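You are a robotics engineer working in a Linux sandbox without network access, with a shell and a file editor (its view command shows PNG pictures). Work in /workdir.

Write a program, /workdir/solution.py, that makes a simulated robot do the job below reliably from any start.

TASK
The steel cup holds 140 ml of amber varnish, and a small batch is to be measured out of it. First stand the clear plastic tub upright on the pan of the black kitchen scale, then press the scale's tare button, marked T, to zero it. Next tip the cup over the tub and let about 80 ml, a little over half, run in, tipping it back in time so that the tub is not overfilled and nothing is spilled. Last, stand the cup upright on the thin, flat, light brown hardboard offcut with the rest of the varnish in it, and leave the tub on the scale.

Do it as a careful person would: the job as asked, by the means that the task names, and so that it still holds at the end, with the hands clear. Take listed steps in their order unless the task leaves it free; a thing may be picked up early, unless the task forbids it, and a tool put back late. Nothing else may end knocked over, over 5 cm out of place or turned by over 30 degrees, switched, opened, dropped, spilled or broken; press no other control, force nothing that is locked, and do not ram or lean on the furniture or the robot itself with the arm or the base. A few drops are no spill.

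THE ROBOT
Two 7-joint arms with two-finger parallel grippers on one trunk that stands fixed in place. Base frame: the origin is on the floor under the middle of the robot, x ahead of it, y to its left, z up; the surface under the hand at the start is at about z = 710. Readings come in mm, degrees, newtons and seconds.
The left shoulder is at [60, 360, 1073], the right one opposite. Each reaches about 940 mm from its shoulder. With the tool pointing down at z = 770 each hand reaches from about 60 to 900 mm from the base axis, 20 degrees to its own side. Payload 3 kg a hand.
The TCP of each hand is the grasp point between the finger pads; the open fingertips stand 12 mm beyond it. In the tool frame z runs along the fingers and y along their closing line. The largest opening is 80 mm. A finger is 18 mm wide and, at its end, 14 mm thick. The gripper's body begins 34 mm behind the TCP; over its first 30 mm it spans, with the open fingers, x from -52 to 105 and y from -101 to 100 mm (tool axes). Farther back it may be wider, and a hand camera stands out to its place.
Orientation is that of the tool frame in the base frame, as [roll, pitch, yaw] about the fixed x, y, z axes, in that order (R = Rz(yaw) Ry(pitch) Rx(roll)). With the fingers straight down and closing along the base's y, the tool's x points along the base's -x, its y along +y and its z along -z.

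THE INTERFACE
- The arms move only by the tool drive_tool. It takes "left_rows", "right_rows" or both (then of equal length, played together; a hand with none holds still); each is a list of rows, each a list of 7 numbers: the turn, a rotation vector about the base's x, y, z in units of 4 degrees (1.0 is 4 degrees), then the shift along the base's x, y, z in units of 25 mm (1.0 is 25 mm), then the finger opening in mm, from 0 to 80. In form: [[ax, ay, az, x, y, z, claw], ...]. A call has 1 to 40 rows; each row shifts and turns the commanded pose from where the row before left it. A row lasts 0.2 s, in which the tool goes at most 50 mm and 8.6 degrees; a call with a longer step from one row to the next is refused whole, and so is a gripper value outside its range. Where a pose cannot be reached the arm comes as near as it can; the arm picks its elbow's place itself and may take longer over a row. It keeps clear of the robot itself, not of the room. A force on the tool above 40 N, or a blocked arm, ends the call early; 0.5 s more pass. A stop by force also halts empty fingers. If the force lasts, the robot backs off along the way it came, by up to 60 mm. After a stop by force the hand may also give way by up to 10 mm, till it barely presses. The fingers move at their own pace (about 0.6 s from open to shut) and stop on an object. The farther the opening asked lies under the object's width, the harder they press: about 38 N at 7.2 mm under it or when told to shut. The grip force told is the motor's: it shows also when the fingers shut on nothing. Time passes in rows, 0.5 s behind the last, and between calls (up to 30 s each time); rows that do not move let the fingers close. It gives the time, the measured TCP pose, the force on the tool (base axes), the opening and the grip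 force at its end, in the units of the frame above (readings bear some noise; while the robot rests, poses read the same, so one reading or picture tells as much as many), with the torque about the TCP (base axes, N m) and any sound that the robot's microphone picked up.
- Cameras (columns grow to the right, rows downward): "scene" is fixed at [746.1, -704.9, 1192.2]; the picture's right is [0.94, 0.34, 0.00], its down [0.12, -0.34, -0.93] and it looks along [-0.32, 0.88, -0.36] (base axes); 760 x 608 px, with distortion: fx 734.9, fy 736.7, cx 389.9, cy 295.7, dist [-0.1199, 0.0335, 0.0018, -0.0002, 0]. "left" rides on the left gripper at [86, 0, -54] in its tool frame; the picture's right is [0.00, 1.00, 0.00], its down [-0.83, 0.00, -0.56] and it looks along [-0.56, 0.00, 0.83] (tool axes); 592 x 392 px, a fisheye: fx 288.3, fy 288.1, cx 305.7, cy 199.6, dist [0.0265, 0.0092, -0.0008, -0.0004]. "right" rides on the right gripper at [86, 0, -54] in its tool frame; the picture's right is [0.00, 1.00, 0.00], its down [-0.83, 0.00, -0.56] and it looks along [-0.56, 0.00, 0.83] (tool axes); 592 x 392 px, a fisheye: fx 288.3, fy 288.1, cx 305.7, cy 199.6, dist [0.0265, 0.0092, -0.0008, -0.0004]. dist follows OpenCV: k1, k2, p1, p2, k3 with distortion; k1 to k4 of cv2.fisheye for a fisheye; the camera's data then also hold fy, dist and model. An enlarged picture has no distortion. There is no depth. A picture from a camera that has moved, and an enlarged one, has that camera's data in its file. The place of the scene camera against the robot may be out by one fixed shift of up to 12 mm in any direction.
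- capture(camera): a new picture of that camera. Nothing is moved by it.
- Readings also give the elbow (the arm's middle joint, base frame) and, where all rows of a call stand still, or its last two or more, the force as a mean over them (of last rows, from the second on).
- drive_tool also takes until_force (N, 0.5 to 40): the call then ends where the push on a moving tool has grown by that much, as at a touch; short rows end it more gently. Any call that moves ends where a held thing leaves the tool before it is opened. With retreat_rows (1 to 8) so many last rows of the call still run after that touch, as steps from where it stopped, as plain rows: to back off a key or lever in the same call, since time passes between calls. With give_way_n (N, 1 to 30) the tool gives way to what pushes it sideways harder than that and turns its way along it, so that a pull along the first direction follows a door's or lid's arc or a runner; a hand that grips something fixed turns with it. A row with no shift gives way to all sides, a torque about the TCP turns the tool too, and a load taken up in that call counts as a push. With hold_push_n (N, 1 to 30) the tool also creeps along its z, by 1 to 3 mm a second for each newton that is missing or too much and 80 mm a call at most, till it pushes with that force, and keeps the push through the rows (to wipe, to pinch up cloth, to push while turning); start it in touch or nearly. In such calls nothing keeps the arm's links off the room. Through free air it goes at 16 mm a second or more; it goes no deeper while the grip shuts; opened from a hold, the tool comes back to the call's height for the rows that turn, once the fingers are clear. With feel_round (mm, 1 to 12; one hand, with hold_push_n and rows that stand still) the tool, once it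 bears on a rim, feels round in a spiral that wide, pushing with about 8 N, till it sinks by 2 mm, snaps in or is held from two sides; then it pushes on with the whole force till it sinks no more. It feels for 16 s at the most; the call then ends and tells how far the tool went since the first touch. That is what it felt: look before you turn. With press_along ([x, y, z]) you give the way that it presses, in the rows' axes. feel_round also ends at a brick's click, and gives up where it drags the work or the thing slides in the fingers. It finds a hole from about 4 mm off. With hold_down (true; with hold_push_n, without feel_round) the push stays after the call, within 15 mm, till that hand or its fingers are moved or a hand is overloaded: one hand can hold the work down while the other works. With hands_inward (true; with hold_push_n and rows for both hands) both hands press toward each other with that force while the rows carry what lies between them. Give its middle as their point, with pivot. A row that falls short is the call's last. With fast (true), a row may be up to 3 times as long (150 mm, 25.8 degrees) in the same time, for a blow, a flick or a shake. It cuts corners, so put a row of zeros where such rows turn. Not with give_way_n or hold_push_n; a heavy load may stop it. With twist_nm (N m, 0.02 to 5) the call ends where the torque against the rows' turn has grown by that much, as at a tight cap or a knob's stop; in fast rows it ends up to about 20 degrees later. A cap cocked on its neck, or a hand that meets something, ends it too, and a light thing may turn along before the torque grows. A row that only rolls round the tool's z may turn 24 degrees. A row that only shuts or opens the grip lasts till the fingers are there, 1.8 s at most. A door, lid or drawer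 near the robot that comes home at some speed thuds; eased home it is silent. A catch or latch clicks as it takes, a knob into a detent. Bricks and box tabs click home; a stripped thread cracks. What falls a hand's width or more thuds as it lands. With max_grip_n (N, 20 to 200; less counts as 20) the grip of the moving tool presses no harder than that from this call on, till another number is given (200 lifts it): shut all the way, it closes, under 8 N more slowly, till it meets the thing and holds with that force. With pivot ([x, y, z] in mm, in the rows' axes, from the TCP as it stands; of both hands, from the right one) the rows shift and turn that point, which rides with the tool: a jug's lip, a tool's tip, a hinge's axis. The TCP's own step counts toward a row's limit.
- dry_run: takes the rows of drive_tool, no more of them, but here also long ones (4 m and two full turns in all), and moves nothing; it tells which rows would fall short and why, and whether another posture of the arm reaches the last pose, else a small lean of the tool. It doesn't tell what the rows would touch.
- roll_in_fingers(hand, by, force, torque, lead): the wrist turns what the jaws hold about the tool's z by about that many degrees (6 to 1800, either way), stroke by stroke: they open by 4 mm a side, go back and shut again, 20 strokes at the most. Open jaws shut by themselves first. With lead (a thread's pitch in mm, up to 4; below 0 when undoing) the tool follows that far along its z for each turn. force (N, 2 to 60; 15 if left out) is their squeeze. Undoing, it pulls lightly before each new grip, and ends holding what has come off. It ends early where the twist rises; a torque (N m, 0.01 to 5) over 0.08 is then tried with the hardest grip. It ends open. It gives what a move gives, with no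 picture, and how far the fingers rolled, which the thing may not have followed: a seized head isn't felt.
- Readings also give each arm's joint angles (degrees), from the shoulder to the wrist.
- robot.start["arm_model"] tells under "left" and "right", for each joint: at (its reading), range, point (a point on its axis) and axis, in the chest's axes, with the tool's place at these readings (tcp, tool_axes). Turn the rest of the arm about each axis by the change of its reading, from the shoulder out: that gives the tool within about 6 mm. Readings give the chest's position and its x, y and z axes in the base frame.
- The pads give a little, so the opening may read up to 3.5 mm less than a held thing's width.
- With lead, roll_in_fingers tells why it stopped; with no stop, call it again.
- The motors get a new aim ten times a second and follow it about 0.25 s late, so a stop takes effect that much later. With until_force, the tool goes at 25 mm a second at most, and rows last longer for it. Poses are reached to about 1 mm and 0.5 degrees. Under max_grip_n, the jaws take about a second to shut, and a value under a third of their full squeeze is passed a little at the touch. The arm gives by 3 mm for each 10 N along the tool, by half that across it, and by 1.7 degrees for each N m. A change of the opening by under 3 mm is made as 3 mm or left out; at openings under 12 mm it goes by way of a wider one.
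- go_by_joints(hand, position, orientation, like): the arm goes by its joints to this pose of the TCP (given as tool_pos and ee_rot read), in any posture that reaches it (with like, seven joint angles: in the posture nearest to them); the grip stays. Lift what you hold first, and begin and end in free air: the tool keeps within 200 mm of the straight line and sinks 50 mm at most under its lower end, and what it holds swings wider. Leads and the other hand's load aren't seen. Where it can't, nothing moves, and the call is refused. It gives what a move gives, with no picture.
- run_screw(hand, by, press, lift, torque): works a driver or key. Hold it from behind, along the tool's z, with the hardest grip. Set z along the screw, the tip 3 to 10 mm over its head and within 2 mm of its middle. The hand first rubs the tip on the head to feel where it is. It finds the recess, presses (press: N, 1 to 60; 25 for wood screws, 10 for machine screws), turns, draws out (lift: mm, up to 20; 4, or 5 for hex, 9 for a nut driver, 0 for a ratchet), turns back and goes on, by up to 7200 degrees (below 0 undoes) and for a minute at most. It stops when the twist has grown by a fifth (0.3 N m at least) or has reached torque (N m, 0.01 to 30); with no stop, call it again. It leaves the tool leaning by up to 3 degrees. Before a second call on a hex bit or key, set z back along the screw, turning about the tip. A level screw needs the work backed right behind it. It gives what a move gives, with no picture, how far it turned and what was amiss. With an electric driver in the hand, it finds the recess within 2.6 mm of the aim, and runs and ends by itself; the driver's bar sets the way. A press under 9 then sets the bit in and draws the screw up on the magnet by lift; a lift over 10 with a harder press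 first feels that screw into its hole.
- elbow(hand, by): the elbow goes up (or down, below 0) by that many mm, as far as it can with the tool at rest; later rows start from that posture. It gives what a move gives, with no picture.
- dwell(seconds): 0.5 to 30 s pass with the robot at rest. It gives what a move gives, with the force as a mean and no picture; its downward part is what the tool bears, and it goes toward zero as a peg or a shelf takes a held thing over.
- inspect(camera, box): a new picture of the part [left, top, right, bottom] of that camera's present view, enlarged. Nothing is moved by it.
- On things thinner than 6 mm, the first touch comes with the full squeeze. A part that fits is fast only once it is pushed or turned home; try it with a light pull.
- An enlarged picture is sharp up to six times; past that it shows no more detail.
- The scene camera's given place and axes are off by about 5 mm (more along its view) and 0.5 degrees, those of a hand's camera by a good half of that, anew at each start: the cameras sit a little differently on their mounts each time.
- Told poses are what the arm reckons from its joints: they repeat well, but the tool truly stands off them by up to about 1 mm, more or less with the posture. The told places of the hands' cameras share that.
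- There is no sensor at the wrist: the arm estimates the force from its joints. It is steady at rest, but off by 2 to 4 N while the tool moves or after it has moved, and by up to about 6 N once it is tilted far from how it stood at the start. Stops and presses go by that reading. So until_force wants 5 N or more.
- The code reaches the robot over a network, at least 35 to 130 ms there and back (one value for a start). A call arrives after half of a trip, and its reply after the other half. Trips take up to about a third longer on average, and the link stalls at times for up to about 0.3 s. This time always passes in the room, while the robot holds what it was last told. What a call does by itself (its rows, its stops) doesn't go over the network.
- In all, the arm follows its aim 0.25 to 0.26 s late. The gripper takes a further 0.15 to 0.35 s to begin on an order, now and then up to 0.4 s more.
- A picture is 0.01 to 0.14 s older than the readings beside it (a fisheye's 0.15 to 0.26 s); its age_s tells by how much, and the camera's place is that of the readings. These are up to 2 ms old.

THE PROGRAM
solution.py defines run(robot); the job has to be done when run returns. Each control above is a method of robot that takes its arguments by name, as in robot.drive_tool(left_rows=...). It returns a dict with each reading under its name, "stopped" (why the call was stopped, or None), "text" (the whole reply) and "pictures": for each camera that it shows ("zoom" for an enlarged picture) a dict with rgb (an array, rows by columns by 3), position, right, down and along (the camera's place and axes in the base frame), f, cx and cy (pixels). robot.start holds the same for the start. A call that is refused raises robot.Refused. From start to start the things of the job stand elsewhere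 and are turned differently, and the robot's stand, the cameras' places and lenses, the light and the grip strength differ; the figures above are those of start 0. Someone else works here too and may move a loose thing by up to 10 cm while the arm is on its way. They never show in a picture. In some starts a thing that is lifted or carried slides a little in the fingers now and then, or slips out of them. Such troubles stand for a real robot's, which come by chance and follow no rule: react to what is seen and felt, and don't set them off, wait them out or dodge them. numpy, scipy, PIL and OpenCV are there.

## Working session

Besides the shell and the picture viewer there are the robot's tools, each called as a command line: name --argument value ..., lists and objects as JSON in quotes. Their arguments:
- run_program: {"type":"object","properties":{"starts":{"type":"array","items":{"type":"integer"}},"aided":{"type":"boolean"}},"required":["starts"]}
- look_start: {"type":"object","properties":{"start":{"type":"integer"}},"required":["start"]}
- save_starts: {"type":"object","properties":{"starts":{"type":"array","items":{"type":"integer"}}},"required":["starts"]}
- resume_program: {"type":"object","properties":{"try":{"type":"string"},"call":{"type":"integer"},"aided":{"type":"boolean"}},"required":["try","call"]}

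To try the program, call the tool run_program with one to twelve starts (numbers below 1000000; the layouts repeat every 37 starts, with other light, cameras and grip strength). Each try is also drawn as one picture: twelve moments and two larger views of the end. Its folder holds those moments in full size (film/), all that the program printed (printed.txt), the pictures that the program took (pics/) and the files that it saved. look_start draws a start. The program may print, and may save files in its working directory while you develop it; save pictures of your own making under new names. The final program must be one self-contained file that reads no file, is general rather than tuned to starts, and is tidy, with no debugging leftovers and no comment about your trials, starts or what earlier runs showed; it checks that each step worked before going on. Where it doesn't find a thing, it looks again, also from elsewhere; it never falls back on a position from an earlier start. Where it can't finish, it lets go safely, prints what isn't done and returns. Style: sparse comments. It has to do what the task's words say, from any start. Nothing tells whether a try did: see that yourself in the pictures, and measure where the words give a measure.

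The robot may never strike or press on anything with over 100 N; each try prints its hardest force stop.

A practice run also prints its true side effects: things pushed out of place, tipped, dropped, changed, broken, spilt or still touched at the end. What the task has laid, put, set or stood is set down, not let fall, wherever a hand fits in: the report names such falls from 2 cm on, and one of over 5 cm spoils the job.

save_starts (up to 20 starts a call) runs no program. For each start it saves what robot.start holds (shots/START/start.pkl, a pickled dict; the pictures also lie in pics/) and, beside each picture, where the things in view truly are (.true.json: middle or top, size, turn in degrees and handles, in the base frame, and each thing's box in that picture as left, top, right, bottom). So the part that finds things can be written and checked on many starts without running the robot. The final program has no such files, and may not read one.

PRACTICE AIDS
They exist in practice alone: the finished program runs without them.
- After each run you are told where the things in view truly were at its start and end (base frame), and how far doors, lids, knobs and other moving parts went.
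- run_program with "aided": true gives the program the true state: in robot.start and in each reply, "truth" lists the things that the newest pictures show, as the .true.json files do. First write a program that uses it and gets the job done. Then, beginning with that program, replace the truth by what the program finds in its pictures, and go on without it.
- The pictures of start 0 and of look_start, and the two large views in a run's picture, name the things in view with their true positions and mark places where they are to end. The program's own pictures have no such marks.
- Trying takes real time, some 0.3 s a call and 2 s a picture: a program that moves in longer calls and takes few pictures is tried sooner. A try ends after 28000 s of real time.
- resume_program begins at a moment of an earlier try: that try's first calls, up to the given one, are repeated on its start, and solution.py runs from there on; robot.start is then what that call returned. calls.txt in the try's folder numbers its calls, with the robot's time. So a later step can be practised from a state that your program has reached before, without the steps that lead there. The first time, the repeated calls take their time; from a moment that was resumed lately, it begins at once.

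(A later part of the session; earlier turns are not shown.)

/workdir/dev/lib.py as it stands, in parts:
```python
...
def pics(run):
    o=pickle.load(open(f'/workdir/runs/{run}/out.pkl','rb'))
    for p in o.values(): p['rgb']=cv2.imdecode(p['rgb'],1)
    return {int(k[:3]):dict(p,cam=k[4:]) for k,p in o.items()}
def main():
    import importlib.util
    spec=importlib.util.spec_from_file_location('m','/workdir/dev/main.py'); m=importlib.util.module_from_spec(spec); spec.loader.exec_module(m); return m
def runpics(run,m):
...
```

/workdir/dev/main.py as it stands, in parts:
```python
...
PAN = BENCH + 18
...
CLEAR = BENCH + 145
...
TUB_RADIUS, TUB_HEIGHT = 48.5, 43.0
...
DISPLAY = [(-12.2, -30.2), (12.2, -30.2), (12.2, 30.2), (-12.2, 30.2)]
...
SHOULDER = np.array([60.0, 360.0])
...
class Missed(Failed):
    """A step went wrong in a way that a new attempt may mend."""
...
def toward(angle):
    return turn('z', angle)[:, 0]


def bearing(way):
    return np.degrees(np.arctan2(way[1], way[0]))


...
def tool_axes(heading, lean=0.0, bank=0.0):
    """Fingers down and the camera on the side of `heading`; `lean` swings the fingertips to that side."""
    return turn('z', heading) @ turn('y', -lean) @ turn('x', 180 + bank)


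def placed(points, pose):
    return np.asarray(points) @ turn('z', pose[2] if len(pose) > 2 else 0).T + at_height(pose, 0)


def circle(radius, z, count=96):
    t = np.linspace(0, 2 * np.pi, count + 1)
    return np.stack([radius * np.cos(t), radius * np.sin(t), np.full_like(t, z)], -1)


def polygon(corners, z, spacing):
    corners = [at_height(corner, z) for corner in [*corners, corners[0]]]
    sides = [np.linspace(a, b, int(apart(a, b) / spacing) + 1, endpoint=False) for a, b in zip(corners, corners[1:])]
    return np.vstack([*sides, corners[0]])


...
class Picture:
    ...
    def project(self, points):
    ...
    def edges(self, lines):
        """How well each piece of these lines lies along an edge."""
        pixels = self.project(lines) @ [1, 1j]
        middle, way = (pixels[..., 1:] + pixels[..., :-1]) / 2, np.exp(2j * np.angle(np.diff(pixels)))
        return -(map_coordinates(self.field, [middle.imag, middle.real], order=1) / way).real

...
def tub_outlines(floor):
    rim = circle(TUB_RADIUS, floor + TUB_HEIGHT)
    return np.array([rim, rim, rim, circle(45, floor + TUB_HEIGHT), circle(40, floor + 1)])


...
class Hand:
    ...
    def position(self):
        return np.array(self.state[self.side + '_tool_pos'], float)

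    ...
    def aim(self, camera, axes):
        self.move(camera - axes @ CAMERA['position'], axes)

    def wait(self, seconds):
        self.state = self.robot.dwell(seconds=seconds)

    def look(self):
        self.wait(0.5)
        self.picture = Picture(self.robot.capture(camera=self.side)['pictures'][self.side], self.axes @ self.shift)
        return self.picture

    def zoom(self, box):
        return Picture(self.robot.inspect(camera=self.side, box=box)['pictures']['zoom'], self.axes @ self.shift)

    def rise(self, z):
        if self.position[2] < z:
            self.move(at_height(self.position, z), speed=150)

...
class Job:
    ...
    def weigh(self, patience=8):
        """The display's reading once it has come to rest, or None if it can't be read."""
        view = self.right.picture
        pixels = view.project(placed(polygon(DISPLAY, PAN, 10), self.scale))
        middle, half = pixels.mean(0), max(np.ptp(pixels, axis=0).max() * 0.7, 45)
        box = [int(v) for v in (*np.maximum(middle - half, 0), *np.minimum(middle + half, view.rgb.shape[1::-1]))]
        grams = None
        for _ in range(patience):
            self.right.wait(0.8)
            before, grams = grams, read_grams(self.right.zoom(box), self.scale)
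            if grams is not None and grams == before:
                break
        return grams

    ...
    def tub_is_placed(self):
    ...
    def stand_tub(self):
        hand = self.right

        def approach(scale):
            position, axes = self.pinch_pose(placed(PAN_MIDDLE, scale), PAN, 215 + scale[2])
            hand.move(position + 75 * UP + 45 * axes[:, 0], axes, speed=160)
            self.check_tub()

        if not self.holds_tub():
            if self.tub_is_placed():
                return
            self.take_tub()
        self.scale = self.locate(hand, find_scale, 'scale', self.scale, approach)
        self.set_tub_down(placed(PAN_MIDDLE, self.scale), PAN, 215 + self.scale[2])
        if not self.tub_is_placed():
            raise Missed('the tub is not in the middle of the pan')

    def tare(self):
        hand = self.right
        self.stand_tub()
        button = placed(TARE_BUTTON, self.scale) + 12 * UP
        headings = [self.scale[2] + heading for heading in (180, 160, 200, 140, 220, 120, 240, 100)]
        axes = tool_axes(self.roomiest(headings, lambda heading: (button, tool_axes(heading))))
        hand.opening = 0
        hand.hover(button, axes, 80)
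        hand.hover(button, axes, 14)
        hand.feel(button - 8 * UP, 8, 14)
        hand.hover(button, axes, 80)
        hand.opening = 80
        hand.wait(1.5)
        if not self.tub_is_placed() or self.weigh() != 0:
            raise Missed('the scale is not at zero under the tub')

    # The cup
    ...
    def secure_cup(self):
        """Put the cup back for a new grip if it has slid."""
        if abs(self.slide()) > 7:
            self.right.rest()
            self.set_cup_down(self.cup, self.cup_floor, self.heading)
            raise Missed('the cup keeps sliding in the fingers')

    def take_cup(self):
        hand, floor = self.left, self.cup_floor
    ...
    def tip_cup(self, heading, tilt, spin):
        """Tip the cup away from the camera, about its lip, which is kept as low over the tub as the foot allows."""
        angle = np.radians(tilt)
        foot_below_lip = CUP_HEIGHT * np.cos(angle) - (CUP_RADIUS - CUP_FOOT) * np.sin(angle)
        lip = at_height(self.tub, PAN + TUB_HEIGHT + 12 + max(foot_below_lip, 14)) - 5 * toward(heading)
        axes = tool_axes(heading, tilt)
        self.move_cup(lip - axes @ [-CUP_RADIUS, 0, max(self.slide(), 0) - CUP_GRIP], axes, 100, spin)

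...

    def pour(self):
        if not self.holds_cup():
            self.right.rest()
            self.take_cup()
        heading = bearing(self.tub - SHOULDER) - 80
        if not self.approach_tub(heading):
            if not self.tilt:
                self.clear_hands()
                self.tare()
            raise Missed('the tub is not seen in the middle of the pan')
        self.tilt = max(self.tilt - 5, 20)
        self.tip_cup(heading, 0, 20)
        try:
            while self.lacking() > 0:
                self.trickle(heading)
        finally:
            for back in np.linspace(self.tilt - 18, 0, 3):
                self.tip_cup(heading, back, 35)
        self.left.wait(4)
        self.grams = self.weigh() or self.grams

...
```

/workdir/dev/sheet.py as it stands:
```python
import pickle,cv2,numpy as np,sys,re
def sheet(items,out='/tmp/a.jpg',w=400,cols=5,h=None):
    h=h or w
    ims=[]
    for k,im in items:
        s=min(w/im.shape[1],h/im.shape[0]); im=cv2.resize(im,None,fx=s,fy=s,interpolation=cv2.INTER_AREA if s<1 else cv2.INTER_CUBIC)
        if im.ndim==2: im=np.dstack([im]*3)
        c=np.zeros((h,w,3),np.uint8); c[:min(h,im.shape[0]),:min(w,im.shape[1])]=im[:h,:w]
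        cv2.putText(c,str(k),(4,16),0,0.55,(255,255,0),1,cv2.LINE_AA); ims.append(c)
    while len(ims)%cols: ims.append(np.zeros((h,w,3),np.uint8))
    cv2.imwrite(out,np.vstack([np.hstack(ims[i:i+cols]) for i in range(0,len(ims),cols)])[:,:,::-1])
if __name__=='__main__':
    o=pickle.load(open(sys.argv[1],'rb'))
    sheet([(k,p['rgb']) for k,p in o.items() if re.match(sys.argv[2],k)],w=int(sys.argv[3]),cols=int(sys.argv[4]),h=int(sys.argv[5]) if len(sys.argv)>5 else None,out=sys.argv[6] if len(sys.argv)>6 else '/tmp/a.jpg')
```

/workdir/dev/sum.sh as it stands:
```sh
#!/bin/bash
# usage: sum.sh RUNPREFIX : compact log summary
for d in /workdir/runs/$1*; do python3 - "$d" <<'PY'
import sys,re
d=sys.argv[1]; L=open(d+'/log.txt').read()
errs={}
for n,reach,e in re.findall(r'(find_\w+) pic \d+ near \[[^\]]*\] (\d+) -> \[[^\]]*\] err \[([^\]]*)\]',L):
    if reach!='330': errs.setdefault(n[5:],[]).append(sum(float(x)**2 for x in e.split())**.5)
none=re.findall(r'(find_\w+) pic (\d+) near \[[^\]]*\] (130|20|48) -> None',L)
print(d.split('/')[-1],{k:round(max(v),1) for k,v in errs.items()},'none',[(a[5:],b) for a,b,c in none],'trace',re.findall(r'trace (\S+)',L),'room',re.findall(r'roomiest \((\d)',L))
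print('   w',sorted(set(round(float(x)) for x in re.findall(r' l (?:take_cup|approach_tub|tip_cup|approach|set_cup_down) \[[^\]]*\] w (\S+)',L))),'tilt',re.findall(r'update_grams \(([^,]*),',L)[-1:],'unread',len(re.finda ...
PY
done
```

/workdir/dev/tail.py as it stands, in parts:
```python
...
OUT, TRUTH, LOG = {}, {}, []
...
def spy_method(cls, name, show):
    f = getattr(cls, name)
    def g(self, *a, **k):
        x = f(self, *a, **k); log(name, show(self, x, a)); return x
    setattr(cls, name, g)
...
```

resume_program --try "025_start68" --call 34 --aided true

```text
start 68: the program ran to its end; ended at 56 s after 13 calls; force stops 0; side effects: none; picture: runs/026_start68/film.png
truly, at the start (base frame, mm): clear plastic tub middle [523.0, -134.0, 732.0], turned -4.0 degrees; kitchen scale pan top [718.0, 20.0, 728.0], turned -90.0 degrees; kitchen scale tare button middle [614.0, -35.0, 729.0], slid to -0.0 (shut 0.0, open 2.0); steel varnish cup middle [533.0, -25.0, 742.0], turned -74.0 degrees; hardboard offcut middle [365.0, 119.0, 712.0], turned -103.0 degrees; vice jaw middle [532.0, 300.0, 780.0], slid to 0.0 (shut 0.0, open 80.0); vice screw bar middle [532.0, 375.0, 756.0], turned to 0.0 degrees (shut 0.0, open 200.0); soldering iron middle [727.0, -205.0, 752.0], turned 180.0 degrees; soldering station switch middle [743.0, -362.0, 744.0], turned to -22.0 degrees (shut -22.0, open 22.0); soldering iron rest middle [740.0, -205.0, 737.0], turned 180.0 degrees; reel of solder middle [685.0, -115.0, 725.0], turned 180.0 degrees; kitchen scale middle [700.0, 20.0, 719.0], turned -90.0 degrees; soldering station middle [820.0, -330.0, 752.0], turned 180.0 degrees; paint brush middle [780.0, 260.0, 718.0], turned -177.0 degrees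; cotton rag middle [573.0, -483.0, 715.0], its own corners [[658.0, -383.0, 711.0], [481.0, -389.0, 714.0], [482.0, -581.0, 713.0], [664.0, -579.0, 712.0]], 87% lying open
truly, at the end (base frame, mm): clear plastic tub middle [715.0, 17.0, 750.0], turned -18.0 degrees; kitchen scale pan top [718.0, 20.0, 728.0], turned -90.0 degrees; kitchen scale tare button middle [614.0, -35.0, 729.0], slid to -0.0 (shut 0.0, open 2.0); steel varnish cup middle [533.0, -25.0, 742.0], turned -74.0 degrees; hardboard offcut middle [365.0, 119.0, 712.0], turned -103.0 degrees; kitchen scale middle [700.0, 20.0, 719.0], turned -90.0 degrees; reel of solder middle [685.0, -115.0, 725.0], turned 180.0 degrees; soldering iron middle [727.0, -205.0, 752.0], turned 180.0 degrees; soldering iron rest middle [740.0, -205.0, 737.0], turned 180.0 degrees; vice screw bar middle [532.0, 375.0, 756.0], turned to 0.0 degrees (shut 0.0, open 200.0); vice jaw middle [532.0, 300.0, 780.0], slid to 0.0 (shut 0.0, open 80.0); lid middle [900.0, 10.0, 829.0], turned -90.0 degrees; tin of insulating varnish middle [900.0, 10.0, 768.0], turned -90.0 degrees; lab oven heat dial middle [572.0, 690.0, 972.0], turned to -0.0 degrees (shut 0.0, open 270.0); paint brush middle [780.0, 260.0, 718.0], turned -177.0 degrees; soldering station switch middle [743.0, -362.0, 744.0], turned to -22.0 degrees (shut -22.0, open 22.0)
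truly, parts that move: kitchen scale tare button slides from 0 (shut) to 2 (open) mm: -0 at the start, -0 to 1.6 on the way, -0 at the end; vice jaw slides from 0 (shut) to 80 (open) mm: 0 at the start, 0 to 0 on the way, 0 at the end; vice screw bar turns from 0 (shut) to 200 (open) degrees: 0 at the start, 0 to 0 on the way, 0 at the end; soldering station switch turns from -22 (shut) to 22 (open) degrees: -22 at the start, -22 to -22 on the way, -22 at the end; lab oven heat dial turns from 0 (shut) to 270 (open) degrees: -0 at the start, -0 to -0 on the way, -0 at the end
before [649.1  -5.2 896.5] [715.0, 17.0, 750.0]
120 [613.7 -35.  863.6] [715.0, 17.0, 750.0]
80 [614.  -36.  822.8] [715.0, 17.0, 750.0]
50 [613.9 -34.7 793.8] [715.0, 17.0, 750.0]
14 [613.9 -35.8 755.6] [715.0, 17.0, 750.0]
pressed [613.9 -35.2 741.3] [715.0, 17.0, 750.0]
up [612.7 -35.5 821.9] [715.0, 17.0, 750.0]
```

```bash
cd /workdir; cat > dev/t_tare.py <<'E'
def dev_run(robot):
    job = Job(robot); hand = job.right
    def where(tag):
        t = {t['name']: t for t in robot.capture(camera='scene')['truth']}.get('clear plastic tub')
        print(tag, hand.position, t and t['centre'])
    where('now')
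    hand.opening = 80; hand.wait(1.5); where('waited')
    hand.rise(CLEAR); where('risen')
    hand.aim(placed([-45, -25, PAN + 230], [613.8, 19.7, 0]), tool_axes(180, 5)); where('over')
E
cat dev/main.py dev/tail.py dev/t_tare.py > solution.py
```

```text
(no output)
```

resume_program --try "025_start68" --call 35 --aided true

```text
start 68: the program ran to its end; ended at 57 s after 7 calls; force stops 0; side effects: none; picture: runs/027_start68/film.png
truly, at the start (base frame, mm): clear plastic tub middle [523.0, -134.0, 732.0], turned -4.0 degrees; kitchen scale pan top [718.0, 20.0, 728.0], turned -90.0 degrees; kitchen scale tare button middle [614.0, -35.0, 729.0], slid to -0.0 (shut 0.0, open 2.0); steel varnish cup middle [533.0, -25.0, 742.0], turned -74.0 degrees; hardboard offcut middle [365.0, 119.0, 712.0], turned -103.0 degrees; vice jaw middle [532.0, 300.0, 780.0], slid to 0.0 (shut 0.0, open 80.0); vice screw bar middle [532.0, 375.0, 756.0], turned to 0.0 degrees (shut 0.0, open 200.0); soldering iron middle [727.0, -205.0, 752.0], turned 180.0 degrees; soldering station switch middle [743.0, -362.0, 744.0], turned to -22.0 degrees (shut -22.0, open 22.0); soldering iron rest middle [740.0, -205.0, 737.0], turned 180.0 degrees; reel of solder middle [685.0, -115.0, 725.0], turned 180.0 degrees; kitchen scale middle [700.0, 20.0, 719.0], turned -90.0 degrees; soldering station middle [820.0, -330.0, 752.0], turned 180.0 degrees; paint brush middle [780.0, 260.0, 718.0], turned -177.0 degrees; cotton rag middle [573.0, -483.0, 715.0], its own corners [[658.0, -383.0, 711.0], [481.0, -389.0, 714.0], [482.0, -581.0, 713.0], [664.0, -579.0, 712.0]], 87% lying open
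truly, at the end (base frame, mm): clear plastic tub middle [669.0, 44.0, 750.0], turned -19.0 degrees; kitchen scale pan top [718.0, 20.0, 728.0], turned -90.0 degrees; kitchen scale tare button middle [614.0, -35.0, 729.0], slid to -0.0 (shut 0.0, open 2.0); steel varnish cup middle [533.0, -25.0, 742.0], turned -74.0 degrees; hardboard offcut middle [365.0, 119.0, 712.0], turned -103.0 degrees; kitchen scale middle [700.0, 20.0, 719.0], turned -90.0 degrees; reel of solder middle [685.0, -115.0, 725.0], turned 180.0 degrees; lid middle [900.0, 10.0, 829.0], turned -90.0 degrees; soldering iron middle [727.0, -205.0, 752.0], turned 180.0 degrees; vice screw bar middle [532.0, 375.0, 756.0], turned to 0.0 degrees (shut 0.0, open 200.0); vice jaw middle [532.0, 300.0, 780.0], slid to 0.0 (shut 0.0, open 80.0); soldering iron rest middle [740.0, -205.0, 737.0], turned 180.0 degrees; tin of insulating varnish middle [900.0, 10.0, 768.0], turned -90.0 degrees; lab oven heat dial middle [572.0, 690.0, 972.0], turned to -0.0 degrees (shut 0.0, open 270.0); paint brush middle [780.0, 260.0, 718.0], turned -177.0 degrees; oil can middle [950.0, 170.0, 803.0], turned -120.0 degrees
truly, parts that move: kitchen scale tare button slides from 0 (shut) to 2 (open) mm: -0 at the start, -0 to -0 on the way, -0 at the end; vice jaw slides from 0 (shut) to 80 (open) mm: 0 at the start, 0 to 0 on the way, 0 at the end; vice screw bar turns from 0 (shut) to 200 (open) degrees: 0 at the start, 0 to 0 on the way, 0 at the end; soldering station switch turns from -22 (shut) to 22 (open) degrees: -22 at the start, -22 to -22 on the way, -22 at the end; lab oven heat dial turns from 0 (shut) to 270 (open) degrees: -0 at the start, -0 to -0 on the way, -0 at the end
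now [614.3 -35.5 822.7] [669.0, 44.0, 750.0]
waited [614.  -35.3 822.6] [669.0, 44.0, 750.0]
risen [614.2 -35.5 856. ] [669.0, 44.0, 750.0]
over [648.9  -5.2 896.4] [669.0, 44.0, 750.0]
```

resume_program --try "025_start68" --call 38 --aided true

```text
start 68: the program ran to its end; ended at 61 s after 7 calls; force stops 0; side effects: none; picture: runs/028_start68/film.png
truly, at the start (base frame, mm): clear plastic tub middle [523.0, -134.0, 732.0], turned -4.0 degrees; kitchen scale pan top [718.0, 20.0, 728.0], turned -90.0 degrees; kitchen scale tare button middle [614.0, -35.0, 729.0], slid to -0.0 (shut 0.0, open 2.0); steel varnish cup middle [533.0, -25.0, 742.0], turned -74.0 degrees; hardboard offcut middle [365.0, 119.0, 712.0], turned -103.0 degrees; vice jaw middle [532.0, 300.0, 780.0], slid to 0.0 (shut 0.0, open 80.0); vice screw bar middle [532.0, 375.0, 756.0], turned to 0.0 degrees (shut 0.0, open 200.0); soldering iron middle [727.0, -205.0, 752.0], turned 180.0 degrees; soldering station switch middle [743.0, -362.0, 744.0], turned to -22.0 degrees (shut -22.0, open 22.0); soldering iron rest middle [740.0, -205.0, 737.0], turned 180.0 degrees; reel of solder middle [685.0, -115.0, 725.0], turned 180.0 degrees; kitchen scale middle [700.0, 20.0, 719.0], turned -90.0 degrees; soldering station middle [820.0, -330.0, 752.0], turned 180.0 degrees; paint brush middle [780.0, 260.0, 718.0], turned -177.0 degrees; cotton rag middle [573.0, -483.0, 715.0], its own corners [[658.0, -383.0, 711.0], [481.0, -389.0, 714.0], [482.0, -581.0, 713.0], [664.0, -579.0, 712.0]], 87% lying open
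truly, at the end (base frame, mm): clear plastic tub middle [669.0, 44.0, 750.0], turned -19.0 degrees; kitchen scale pan top [718.0, 20.0, 728.0], turned -90.0 degrees; kitchen scale tare button middle [614.0, -35.0, 729.0], slid to -0.0 (shut 0.0, open 2.0); steel varnish cup middle [533.0, -25.0, 742.0], turned -74.0 degrees; hardboard offcut middle [365.0, 119.0, 712.0], turned -103.0 degrees; kitchen scale middle [700.0, 20.0, 719.0], turned -90.0 degrees; reel of solder middle [685.0, -115.0, 725.0], turned 180.0 degrees; lid middle [900.0, 10.0, 829.0], turned -90.0 degrees; soldering iron middle [727.0, -205.0, 752.0], turned 180.0 degrees; vice screw bar middle [532.0, 375.0, 756.0], turned to 0.0 degrees (shut 0.0, open 200.0); vice jaw middle [532.0, 300.0, 780.0], slid to 0.0 (shut 0.0, open 80.0); soldering iron rest middle [740.0, -205.0, 737.0], turned 180.0 degrees; tin of insulating varnish middle [900.0, 10.0, 768.0], turned -90.0 degrees; lab oven heat dial middle [572.0, 690.0, 972.0], turned to -0.0 degrees (shut 0.0, open 270.0); paint brush middle [780.0, 260.0, 718.0], turned -177.0 degrees; oil can middle [950.0, 170.0, 803.0], turned -120.0 degrees
truly, parts that move: kitchen scale tare button slides from 0 (shut) to 2 (open) mm: -0 at the start, -0 to 1.5 on the way, -0 at the end; vice jaw slides from 0 (shut) to 80 (open) mm: 0 at the start, 0 to 0 on the way, 0 at the end; vice screw bar turns from 0 (shut) to 200 (open) degrees: 0 at the start, 0 to 0 on the way, 0 at the end; soldering station switch turns from -22 (shut) to 22 (open) degrees: -22 at the start, -22 to -22 on the way, -22 at the end; lab oven heat dial turns from 0 (shut) to 270 (open) degrees: -0 at the start, -0 to -0 on the way, -0 at the end
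now [613.5 -35.3 822. ] [669.0, 44.0, 750.0]
waited [613.5 -35.4 822.2] [669.0, 44.0, 750.0]
risen [614.1 -35.9 855.2] [669.0, 44.0, 750.0]
over [648.8  -4.9 897.1] [669.0, 44.0, 750.0]
```

```bash
cd /workdir; python3 - <<'E'
p='/workdir/dev/main.py'; s=open(p).read()
def rep(a,b):
    global s
    assert s.count(a)==1,(a,s.count(a)); s=s.replace(a,b)
rep('''    def zoom(self, box):
        return Picture(''','''    def zoom(self, points):
        """An enlarged picture of these points, from where the hand last looked."""
        pixels, size = self.picture.project(points), self.picture.rgb.shape[1::-1]
        middle, half = pixels.mean(0), max(np.ptp(pixels, axis=0).max() * 0.7, 45)
        box = [int(v) for v in (*np.maximum(middle - half, 0), *np.minimum(middle + half, size))]
        return Picture(''')
rep('''        view = self.right.picture
        pixels = view.project(placed(polygon(DISPLAY, PAN, 10), self.scale))
        middle, half = pixels.mean(0), max(np.ptp(pixels, axis=0).max() * 0.7, 45)
        box = [int(v) for v in (*np.maximum(middle - half, 0), *np.minimum(middle + half, view.rgb.shape[1::-1]))]
        grams = None
''','''        display, grams = placed(polygon(DISPLAY, PAN, 10), self.scale), None
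''')
rep("self.right.zoom(box)","self.right.zoom(display)")
open(p,'w').write(s)
E
cat > dev/t_eye.py <<'E'
def dev_run(robot):
    global KEEP_ZOOM
    KEEP_ZOOM = True
    job = Job(robot); job.left.opening = 0
    job.right.look()
    tub = np.array(TRUTH['clear plastic tub']['centre'][:2]); job.tub = tub; job.cup_width = job.left.width
    heading = bearing(tub - SHOULDER) - 80
    rim = placed(tub_outlines(PAN)[0], tub)
    job.right.zoom(rim)
    for tilt in 0, 20, 32:
        job.tip_cup(heading, tilt, 20); job.right.wait(0.5); job.right.zoom(rim)
E
cat dev/main.py dev/tail.py dev/t_eye.py > solution.py
for r in 025_start42 025_start47 025_start68 024_start33 024_start20; do t=$(grep -m1 " l tip_cup" runs/$r/log.txt | awk '{print $1}'); echo $r $(grep -B1 " $t s" runs/$r/calls.txt | head -1); done
```

```text
025_start42 69 103.6 s capture
025_start47 70 102.4 s capture
025_start68 103 147.9 s capture
024_start33 111 160.6 s capture
024_start20 69 109.3 s capture
```

resume_program --try "025_start42" --call 69 --aided true

```text
start 42: the program ran to its end; ended at 114 s after 12 calls; force stops 0; side effects: varnish cup is still touched; picture: runs/029_start42/film.png
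truly, at the start (base frame, mm): clear plastic tub middle [575.0, -144.0, 732.0], turned -113.0 degrees; kitchen scale pan top [768.0, 70.0, 728.0], turned -90.0 degrees; kitchen scale tare button middle [664.0, 15.0, 729.0], slid to -0.0 (shut 0.0, open 2.0); steel varnish cup middle [574.0, -12.0, 742.0], turned 138.0 degrees; hardboard offcut middle [364.0, 287.0, 712.0], turned -18.0 degrees; soldering station switch middle [793.0, -312.0, 744.0], turned to -22.0 degrees (shut -22.0, open 22.0); vice jaw middle [582.0, 350.0, 780.0], slid to 0.0 (shut 0.0, open 80.0); soldering iron middle [777.0, -155.0, 752.0], turned 180.0 degrees; cotton rag middle [623.0, -433.0, 715.0], its own corners [[708.0, -333.0, 711.0], [531.0, -339.0, 714.0], [532.0, -531.0, 713.0], [714.0, -530.0, 712.0]], 87% lying open; soldering iron rest middle [790.0, -155.0, 737.0], turned 180.0 degrees; soldering station middle [870.0, -280.0, 752.0], turned 180.0 degrees; reel of solder middle [735.0, -65.0, 725.0], turned 180.0 degrees; vice screw bar middle [582.0, 425.0, 756.0], turned to 0.0 degrees (shut 0.0, open 200.0); red test prod middle [705.0, -510.0, 718.0], turned 180.0 degrees; kitchen scale middle [750.0, 70.0, 719.0], turned -90.0 degrees
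truly, at the end (base frame, mm): clear plastic tub middle [767.0, 67.0, 750.0], turned -128.0 degrees; kitchen scale pan top [768.0, 70.0, 728.0], turned -90.0 degrees; kitchen scale tare button middle [664.0, 15.0, 729.0], slid to -0.0 (shut 0.0, open 2.0); steel varnish cup middle [759.0, 27.0, 825.0], turned 179.0 degrees; hardboard offcut middle [364.0, 287.0, 712.0], turned -18.0 degrees; kitchen scale middle [750.0, 70.0, 719.0], turned -90.0 degrees; reel of solder middle [735.0, -65.0, 725.0], turned 180.0 degrees; lid middle [950.0, 60.0, 829.0], turned -90.0 degrees; soldering iron middle [777.0, -155.0, 752.0], turned 180.0 degrees; tin of insulating varnish middle [950.0, 60.0, 768.0], turned -90.0 degrees; soldering iron rest middle [790.0, -155.0, 737.0], turned 180.0 degrees; oil can middle [1000.0, 220.0, 803.0], turned -120.0 degrees; paint brush middle [830.0, 310.0, 718.0], turned -177.0 degrees; soldering iron lead middle [998.0, -149.0, 717.0]; soldering station middle [870.0, -280.0, 752.0], turned 180.0 degrees; soldering station switch middle [793.0, -312.0, 744.0], turned to -22.0 degrees (shut -22.0, open 22.0)
truly, parts that move: kitchen scale tare button slides from 0 (shut) to 2 (open) mm: -0 at the start, -0 to 1.5 on the way, -0 at the end; soldering station switch turns from -22 (shut) to 22 (open) degrees: -22 at the start, -22 to -22 on the way, -22 at the end; vice jaw slides from 0 (shut) to 80 (open) mm: 0 at the start, 0 to 0 on the way, 0 at the end; vice screw bar turns from 0 (shut) to 200 (open) degrees: 0 at the start, 0 to 0 on the way, 0 at the end; lab oven heat dial turns from 0 (shut) to 270 (open) degrees: -0 at the start, -0 to -0 on the way, -0 at the end
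```

resume_program --try "025_start47" --call 70 --aided true

```text
start 47: the program ran to its end; ended at 113 s after 12 calls; force stops 0; side effects: varnish cup is still touched; picture: runs/030_start47/film.png
truly, at the start (base frame, mm): clear plastic tub middle [461.0, -138.0, 732.0], turned 130.0 degrees; kitchen scale pan top [718.0, 120.0, 728.0], turned -90.0 degrees; kitchen scale tare button middle [614.0, 65.0, 729.0], slid to -0.0 (shut 0.0, open 2.0); steel varnish cup middle [533.0, 17.0, 742.0], turned -12.0 degrees; hardboard offcut middle [319.0, 297.0, 712.0], turned 58.0 degrees; vice jaw middle [532.0, 400.0, 780.0], slid to 0.0 (shut 0.0, open 80.0); soldering iron middle [727.0, -105.0, 752.0], turned 180.0 degrees; soldering station switch middle [743.0, -262.0, 744.0], turned to -22.0 degrees (shut -22.0, open 22.0); soldering iron rest middle [740.0, -105.0, 737.0], turned 180.0 degrees; soldering station middle [820.0, -230.0, 752.0], turned 180.0 degrees; reel of solder middle [685.0, -15.0, 725.0], turned 180.0 degrees; vice screw bar middle [532.0, 475.0, 756.0], turned to 0.0 degrees (shut 0.0, open 200.0); cotton rag middle [573.0, -383.0, 715.0], its own corners [[658.0, -283.0, 711.0], [481.0, -289.0, 714.0], [482.0, -481.0, 713.0], [664.0, -479.0, 712.0]], 87% lying open; soldering station plug middle [1038.0, -230.0, 910.0], turned -90.0 degrees; kitchen scale middle [700.0, 120.0, 719.0], turned -90.0 degrees; red test prod middle [655.0, -460.0, 718.0], turned 180.0 degrees
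truly, at the end (base frame, mm): clear plastic tub middle [717.0, 117.0, 750.0], turned 113.0 degrees; kitchen scale pan top [718.0, 120.0, 728.0], turned -90.0 degrees; kitchen scale tare button middle [614.0, 65.0, 729.0], slid to -0.0 (shut 0.0, open 2.0); steel varnish cup middle [710.0, 73.0, 827.0], turned 25.0 degrees; hardboard offcut middle [319.0, 297.0, 712.0], turned 58.0 degrees; kitchen scale middle [700.0, 120.0, 719.0], turned -90.0 degrees; reel of solder middle [685.0, -15.0, 725.0], turned 180.0 degrees; lid middle [900.0, 110.0, 829.0], turned -90.0 degrees; soldering iron middle [727.0, -105.0, 752.0], turned 180.0 degrees; tin of insulating varnish middle [900.0, 110.0, 768.0], turned -90.0 degrees; soldering iron rest middle [740.0, -105.0, 737.0], turned 180.0 degrees; oil can middle [950.0, 270.0, 803.0], turned -120.0 degrees; paint brush middle [780.0, 360.0, 718.0], turned -177.0 degrees; soldering iron lead middle [948.0, -99.0, 717.0]; soldering station middle [820.0, -230.0, 752.0], turned 180.0 degrees; soldering station switch middle [743.0, -262.0, 744.0], turned to -22.0 degrees (shut -22.0, open 22.0)
truly, parts that move: kitchen scale tare button slides from 0 (shut) to 2 (open) mm: -0 at the start, -0 to 1.6 on the way, -0 at the end; vice jaw slides from 0 (shut) to 80 (open) mm: 0 at the start, 0 to 0 on the way, 0 at the end; soldering station switch turns from -22 (shut) to 22 (open) degrees: -22 at the start, -22 to -22 on the way, -22 at the end; vice screw bar turns from 0 (shut) to 200 (open) degrees: 0 at the start, 0 to 0 on the way, 0 at the end; growler switch turns from -22 (shut) to 22 (open) degrees: -22 at the start, -22 to -22 on the way, -22 at the end
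```

resume_program --try "025_start68" --call 103 --aided true

```text
start 68: the program ran to its end; ended at 158 s after 12 calls; force stops 0; side effects: varnish cup is still touched; picture: runs/031_start68/film.png
truly, at the start (base frame, mm): clear plastic tub middle [523.0, -134.0, 732.0], turned -4.0 degrees; kitchen scale pan top [718.0, 20.0, 728.0], turned -90.0 degrees; kitchen scale tare button middle [614.0, -35.0, 729.0], slid to -0.0 (shut 0.0, open 2.0); steel varnish cup middle [533.0, -25.0, 742.0], turned -74.0 degrees; hardboard offcut middle [365.0, 119.0, 712.0], turned -103.0 degrees; vice jaw middle [532.0, 300.0, 780.0], slid to 0.0 (shut 0.0, open 80.0); vice screw bar middle [532.0, 375.0, 756.0], turned to 0.0 degrees (shut 0.0, open 200.0); soldering iron middle [727.0, -205.0, 752.0], turned 180.0 degrees; soldering station switch middle [743.0, -362.0, 744.0], turned to -22.0 degrees (shut -22.0, open 22.0); soldering iron rest middle [740.0, -205.0, 737.0], turned 180.0 degrees; reel of solder middle [685.0, -115.0, 725.0], turned 180.0 degrees; kitchen scale middle [700.0, 20.0, 719.0], turned -90.0 degrees; soldering station middle [820.0, -330.0, 752.0], turned 180.0 degrees; paint brush middle [780.0, 260.0, 718.0], turned -177.0 degrees; cotton rag middle [573.0, -483.0, 715.0], its own corners [[658.0, -383.0, 711.0], [481.0, -389.0, 714.0], [482.0, -581.0, 713.0], [664.0, -579.0, 712.0]], 87% lying open
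truly, at the end (base frame, mm): clear plastic tub middle [716.0, 19.0, 750.0], turned -56.0 degrees; kitchen scale pan top [718.0, 20.0, 728.0], turned -90.0 degrees; kitchen scale tare button middle [614.0, -35.0, 729.0], slid to -0.0 (shut 0.0, open 2.0); steel varnish cup middle [704.0, -21.0, 823.0], turned -34.0 degrees; hardboard offcut middle [365.0, 119.0, 712.0], turned -103.0 degrees; kitchen scale middle [700.0, 20.0, 719.0], turned -90.0 degrees; reel of solder middle [685.0, -115.0, 725.0], turned 180.0 degrees; lid middle [900.0, 10.0, 829.0], turned -90.0 degrees; soldering iron middle [727.0, -205.0, 752.0], turned 180.0 degrees; tin of insulating varnish middle [900.0, 10.0, 768.0], turned -90.0 degrees; soldering iron rest middle [740.0, -205.0, 737.0], turned 180.0 degrees; oil can middle [950.0, 170.0, 803.0], turned -120.0 degrees; paint brush middle [780.0, 260.0, 718.0], turned -177.0 degrees; soldering iron lead middle [948.0, -199.0, 717.0]; soldering station middle [820.0, -330.0, 752.0], turned 180.0 degrees; soldering station switch middle [743.0, -362.0, 744.0], turned to -22.0 degrees (shut -22.0, open 22.0)
truly, parts that move: kitchen scale tare button slides from 0 (shut) to 2 (open) mm: -0 at the start, -0 to 1.6 on the way, -0 at the end; vice jaw slides from 0 (shut) to 80 (open) mm: 0 at the start, 0 to 0 on the way, 0 at the end; vice screw bar turns from 0 (shut) to 200 (open) degrees: 0 at the start, 0 to 0 on the way, 0 at the end; soldering station switch turns from -22 (shut) to 22 (open) degrees: -22 at the start, -22 to -22 on the way, -22 at the end; lab oven heat dial turns from 0 (shut) to 270 (open) degrees: -0 at the start, -0 to -0 on the way, -0 at the end
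```

```bash
cd /workdir; cat > /tmp/d.py <<'E'
exec(open('/workdir/dev/lib.py').read())
ims=[]
for d in sorted(glob.glob('/workdir/runs/029*')+glob.glob('/workdir/runs/03[01]*')):
    o=pics(d.split('/')[-1]); ims+=[(f'{d[-7:]} {k}',p['rgb']) for k,p in o.items() if p['cam']=='zoom']; print(o[1]['rgb'].shape)
sheet(ims,w=440,cols=4,h=400)
E
python3 /tmp/d.py
```

```text
(592, 592, 3)
(592, 592, 3)
(592, 592, 3)
```

View /tmp/a.jpg

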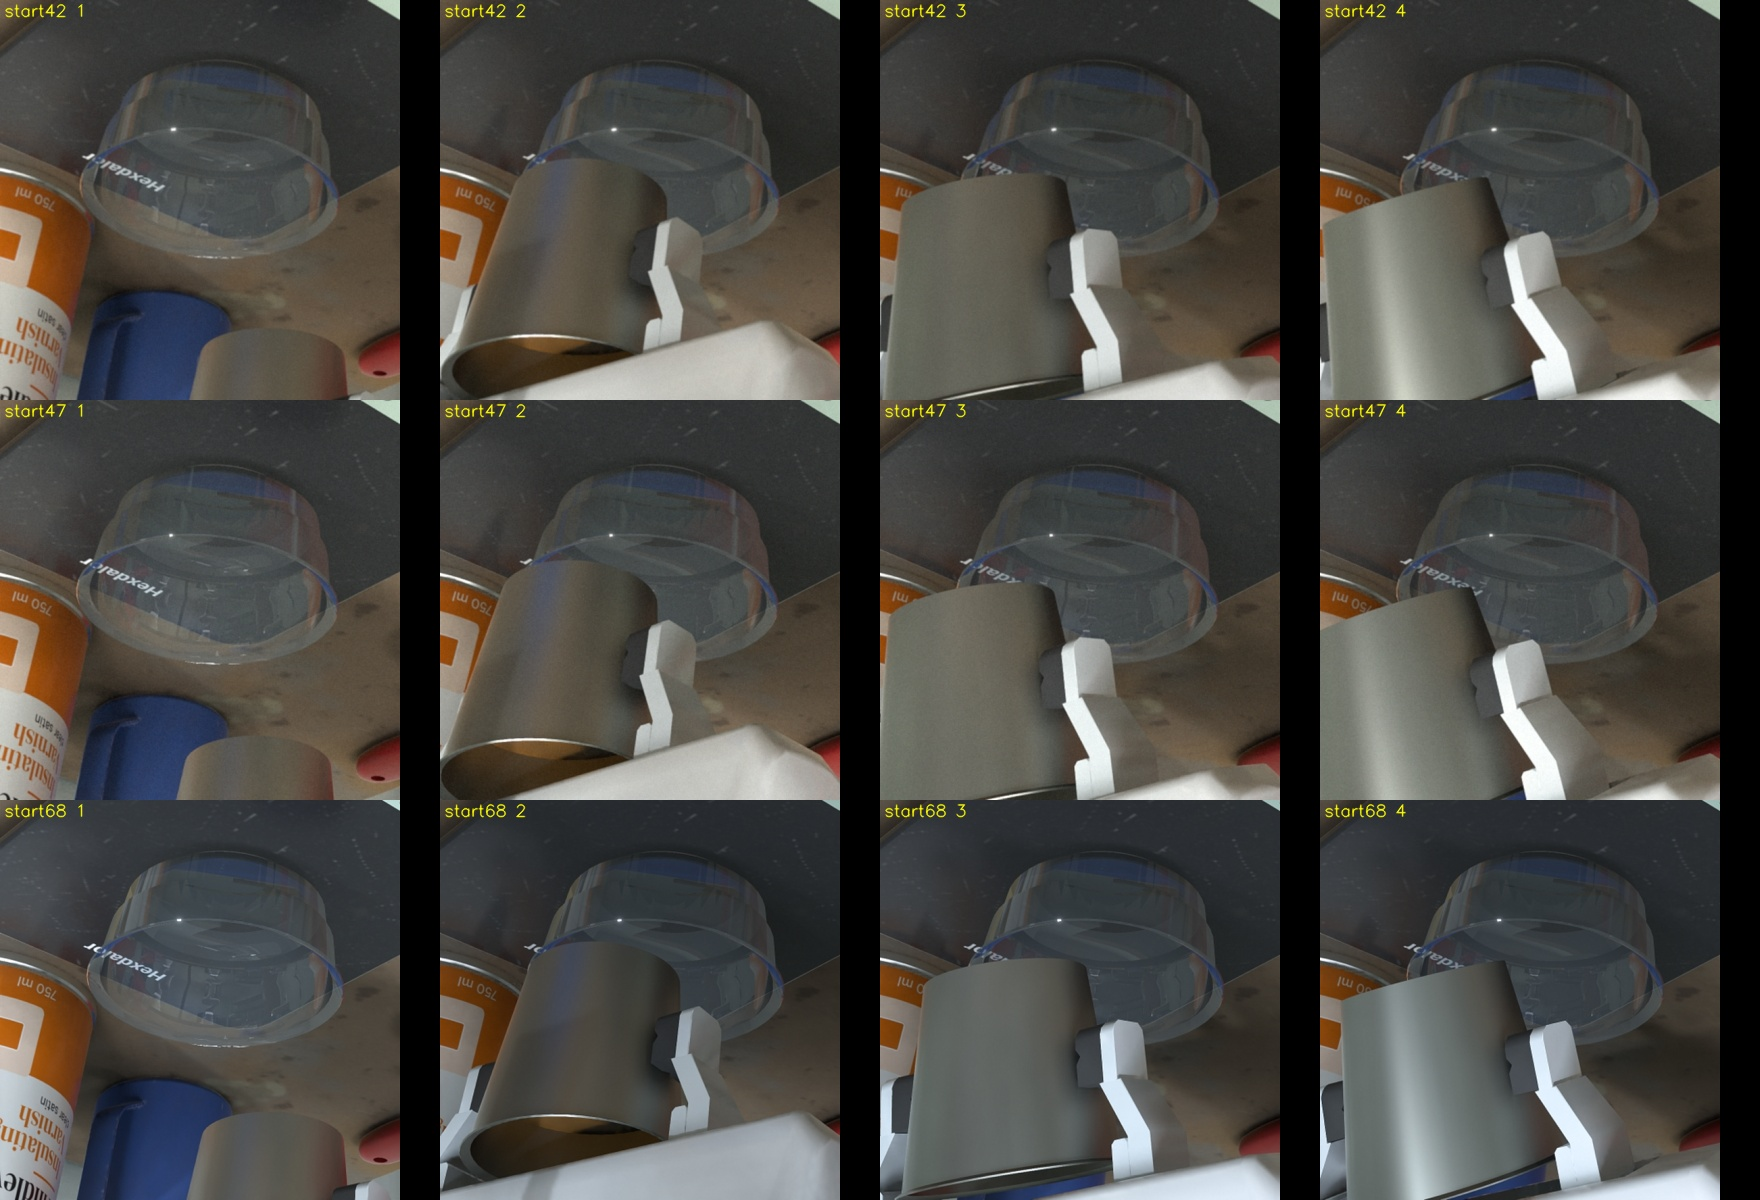

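```bash
cd /workdir; cat > /tmp/d.py <<'E'
exec(open('/workdir/dev/lib.py').read())
m=main()
for d in sorted(glob.glob('/workdir/runs/029*')+glob.glob('/workdir/runs/03[01]*')):
    o=pics(d.split('/')[-1]); Z=[m.Picture(p) for p in o.values() if p['cam']=='zoom']
    t=np.array({t['name']:t for t in o[0]['truth']}['clear plastic tub']['centre'][:2],float)
    side=m.bearing(Z[0].position[:2]-t)
    def pat(p,t):
        wall=m.placed([m.circle(m.TUB_RADIUS,m.PAN+z)[:49] for z in range(0,44)],[*t,side-90])
        return p.edges(wall).ravel()
    a=pat(Z[0],t)
    print([round(np.corrcoef(a,pat(p,t))[0,1],2) for p in Z[1:]],[ (r,round(max(np.corrcoef(a,pat(Z[2],t+r*m.toward(b)[:2]))[0,1] for b in range(0,360,10)),2)) for r in (0.5,1,2,4,8,12,20,30,50)])
E
python3 /tmp/d.py
```

```text
[np.float64(0.94), np.float64(0.95), np.float64(0.94)] [(0.5, np.float64(0.92)), (1, np.float64(0.8)), (2, np.float64(0.54)), (4, np.float64(0.31)), (8, np.float64(0.21)), (12, np.float64(0.2)), (20, np.float64(0.16)), (30, np.float64(0.09)), (50, np.float64(0.14))]
[np.float64(0.93), np.float64(0.94), np.float64(0.94)] [(0.5, np.float64(0.9)), (1, np.float64(0.79)), (2, np.float64(0.55)), (4, np.float64(0.37)), (8, np.float64(0.27)), (12, np.float64(0.28)), (20, np.float64(0.21)), (30, np.float64(0.17)), (50, np.float64(0.16))]
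[np.float64(0.98), np.float64(0.97), np.float64(0.98)] [(0.5, np.float64(0.95)), (1, np.float64(0.86)), (2, np.float64(0.62)), (4, np.float64(0.31)), (8, np.float64(0.23)), (12, np.float64(0.26)), (20, np.float64(0.17)), (30, np.float64(0.17)), (50, np.float64(0.29))]
```

```bash
cd /workdir; python3 - <<'E'
p='/workdir/dev/main.py'; s=open(p).read()
def rep(a,b):
    global s
    assert s.count(a)==1,(a,s.count(a)); s=s.replace(a,b)
rep('''    def pour(self):
''','''    def tub_pattern(self):
        """The edges in the side of the tub that faces the right camera, which the cup never hides."""
        side = bearing(self.right.position[:2] - self.tub)
        wall = placed([circle(TUB_RADIUS, z)[:49] for z in PAN + np.arange(TUB_HEIGHT + 1)], [*self.tub, side - 90])
        return self.right.zoom(np.vstack(wall)).edges(wall).ravel()

    def pour(self):
''')
rep('''        self.tilt = max(self.tilt - 5, 20)
        self.tip_cup(heading, 0, 20)
''','''        pattern = self.tub_pattern()
        self.tip_cup(heading, 0, 20)
        if np.corrcoef(pattern, self.tub_pattern())[0, 1] < 0.5:
            raise Missed('the tub has moved')
        self.tilt = max(self.tilt - 5, 20)
''')
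rep('''        if not self.tub_is_placed() or self.weigh() != 0:
            raise Missed('the scale is not at zero under the tub')
''','''        if not self.tub_is_placed():
            raise Missed('the tub has moved')
        if self.weigh() != 0:
            raise Missed('the scale is not at zero')
''')
rep("raise Missed('the cup keeps sliding in the fingers')\n\n    def take_cup","raise Missed('the cup has slid in the fingers')\n\n    def take_cup")
rep("raise Missed('the cup keeps sliding in the fingers')","raise Missed('the cup has slid in the fingers')")
open(p,'w').write(s)
E
cat >> dev/tail.py <<'E'
_PAT = []
def _show_pattern(j, x, a):
    _PAT.append(x); return round(float(np.corrcoef(_PAT[-2], x)[0, 1]), 2) if len(_PAT) % 2 == 0 else ''
spy_method(Job, 'tub_pattern', _show_pattern)
E
sed -i "s/,'unread'/,'pat',re.findall(r'tub_pattern (\\\\S+)\\\\n',L),'unread'/" dev/sum.sh; tail -5 dev/sum.sh; sed -n '/def take_cup/,/def hide_cup/p;/def stand_cup/,$p' dev/main.py; awk 'length>120' dev/main.py
```

```text
none=re.findall(r'(find_\w+) pic (\d+) near \[[^\]]*\] (130|20|48) -> None',L)
print(d.split('/')[-1],{k:round(max(v),1) for k,v in errs.items()},'none',[(a[5:],b) for a,b,c in none],'trace',re.findall(r'trace (\S+)',L),'room',re.findall(r'roomiest \((\d)',L))
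print('   w',sorted(set(round(float(x)) for x in re.findall(r' l (?:take_cup|approach_tub|tip_cup|approach|set_cup_down) \[[^\]]*\] w (\S+)',L))),'tilt',re.findall(r'update_grams \(([^,]*),',L)[-1:],'pat',re.findall(r'tub_pattern (\S+)\n',L),'unread',len(re.findall(r'weigh \(None',L)),re.findall(r'MISSED.*',L))
PY
done
    def take_cup(self):
        hand, floor = self.left, self.cup_floor
        hand.opening = 80

        def finder(picture, near, reach):
            return find_cup(picture, near, reach, floor)

        def approach(cup):
            hand.move(*self.cup_pose(cup, floor + 125, self.cup_heading(cup, floor)))

        hand.rise(CLEAR)
        self.cup = self.locate(hand, finder, 'cup', self.cup, approach)
        self.heading = self.cup_heading(self.cup, floor)
        hand.move(*self.cup_pose(self.cup, floor + 65, self.heading))
        cup = finder(hand.look(), self.cup, 20)
        if cup is None or apart(cup, self.cup) > 8:
            raise Missed('the cup has moved')
        hand.move(*self.cup_pose(cup, floor + 48, self.heading))
        hand.feel(self.cup_pose(cup, floor, self.heading)[0], 8, 6)
        hand.grip(0, max_grip_n=60)
        self.cup_width = hand.width
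        self.move_cup(*self.cup_pose(cup, BENCH + 100, self.heading), 90)
        self.secure_cup()

    def hide_cup(self, picture):
    def stand_cup(self):
        hand = self.left

        def approach(offcut):
            heading = self.cup_heading(offcut, BOARD)
            self.move_cup(*self.cup_pose(at_height(offcut, 0) - 10 * toward(heading), CLEAR + 60, heading))

        def finder(picture, near, reach):
            return find_offcut(self.hide_cup(picture), near, reach)

        self.right.rest()
        if not self.holds_cup():
            if self.cup_floor == BOARD and self.cup_is_placed():
                return
            self.take_cup()
        hand.rise(CLEAR + 50)
        self.offcut = self.locate(hand, finder, 'offcut', self.offcut, approach)
        self.set_cup_down(self.offcut, BOARD, self.cup_heading(self.offcut, BOARD))
        if not self.cup_is_placed():
            raise Missed('the cup is not seen on the offcut')

    def cup_is_placed(self):
        self.left.rise(CLEAR + 30)
        for height in 290, 360:
            self.left.aim(at_height(self.cup, BOARD + height) - 30 * toward(self.heading), tool_axes(self.heading, 30))
            picture = self.left.look()
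            cup = find_cup(picture, self.cup, 130, BOARD)
            if cup is not None:
                picture.hide(placed([*circle(CUP_RADIUS + 2, BOARD + CUP_HEIGHT), *circle(CUP_FOOT + 2, BOARD)], cup))
                offcut = trace(picture, [polygon(OFFCUT, BOARD, 3.0)], self.offcut, 0.1)
                if offcut is not None and apart(cup, offcut) < 15:
                    return True
        return False

    # The whole

    def recover(self):
        for hand, holding, opening in (self.left, self.holds_cup(), 80), (self.right, self.holds_tub(), 38):
            if hand.opening == 0 and not holding:
                hand.grip(opening)
            hand.rise(CLEAR)

    def attempt(self, step):
        for number in range(8):
            try:
                if number:
                    self.recover()
                return step()
            except Missed as miss:
                reason = miss
        raise Failed(reason)

    def clear_hands(self):
        """Put back whatever is still held, and take both hands away."""
        try:
            if self.holds_tub():
                self.set_tub_down(self.tub, self.tub_floor, 230)
            self.right.rest()
            if self.holds_cup():
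                self.left.rise(CLEAR + 50)
                self.set_cup_down(self.cup, self.cup_floor, self.heading)
            self.left.rest()
        except (Failed, self.robot.Refused) as reason:
            print(f'Not done: clearing the hands ({reason}).')


def run(robot):
    job = Job(robot)
    steps = [('finding the things', job.survey),
             ('standing the tub on the scale', job.stand_tub),
             ('zeroing the scale', job.tare),
             ('pouring the varnish', job.pour),
             ('standing the cup on the offcut', job.stand_cup)]
    for number, (_, step) in enumerate(steps):
        try:
            job.attempt(step)
        except (Failed, robot.Refused) as reason:
            print(f"Not done: {', '.join(name for name, _ in steps[number:])} ({reason}).")
            break
    else:
        print(f'Done: the tub holds {job.grams} g, about {job.grams / GRAMS_PER_ML:.0f} ml.')
    job.clear_hands()
```

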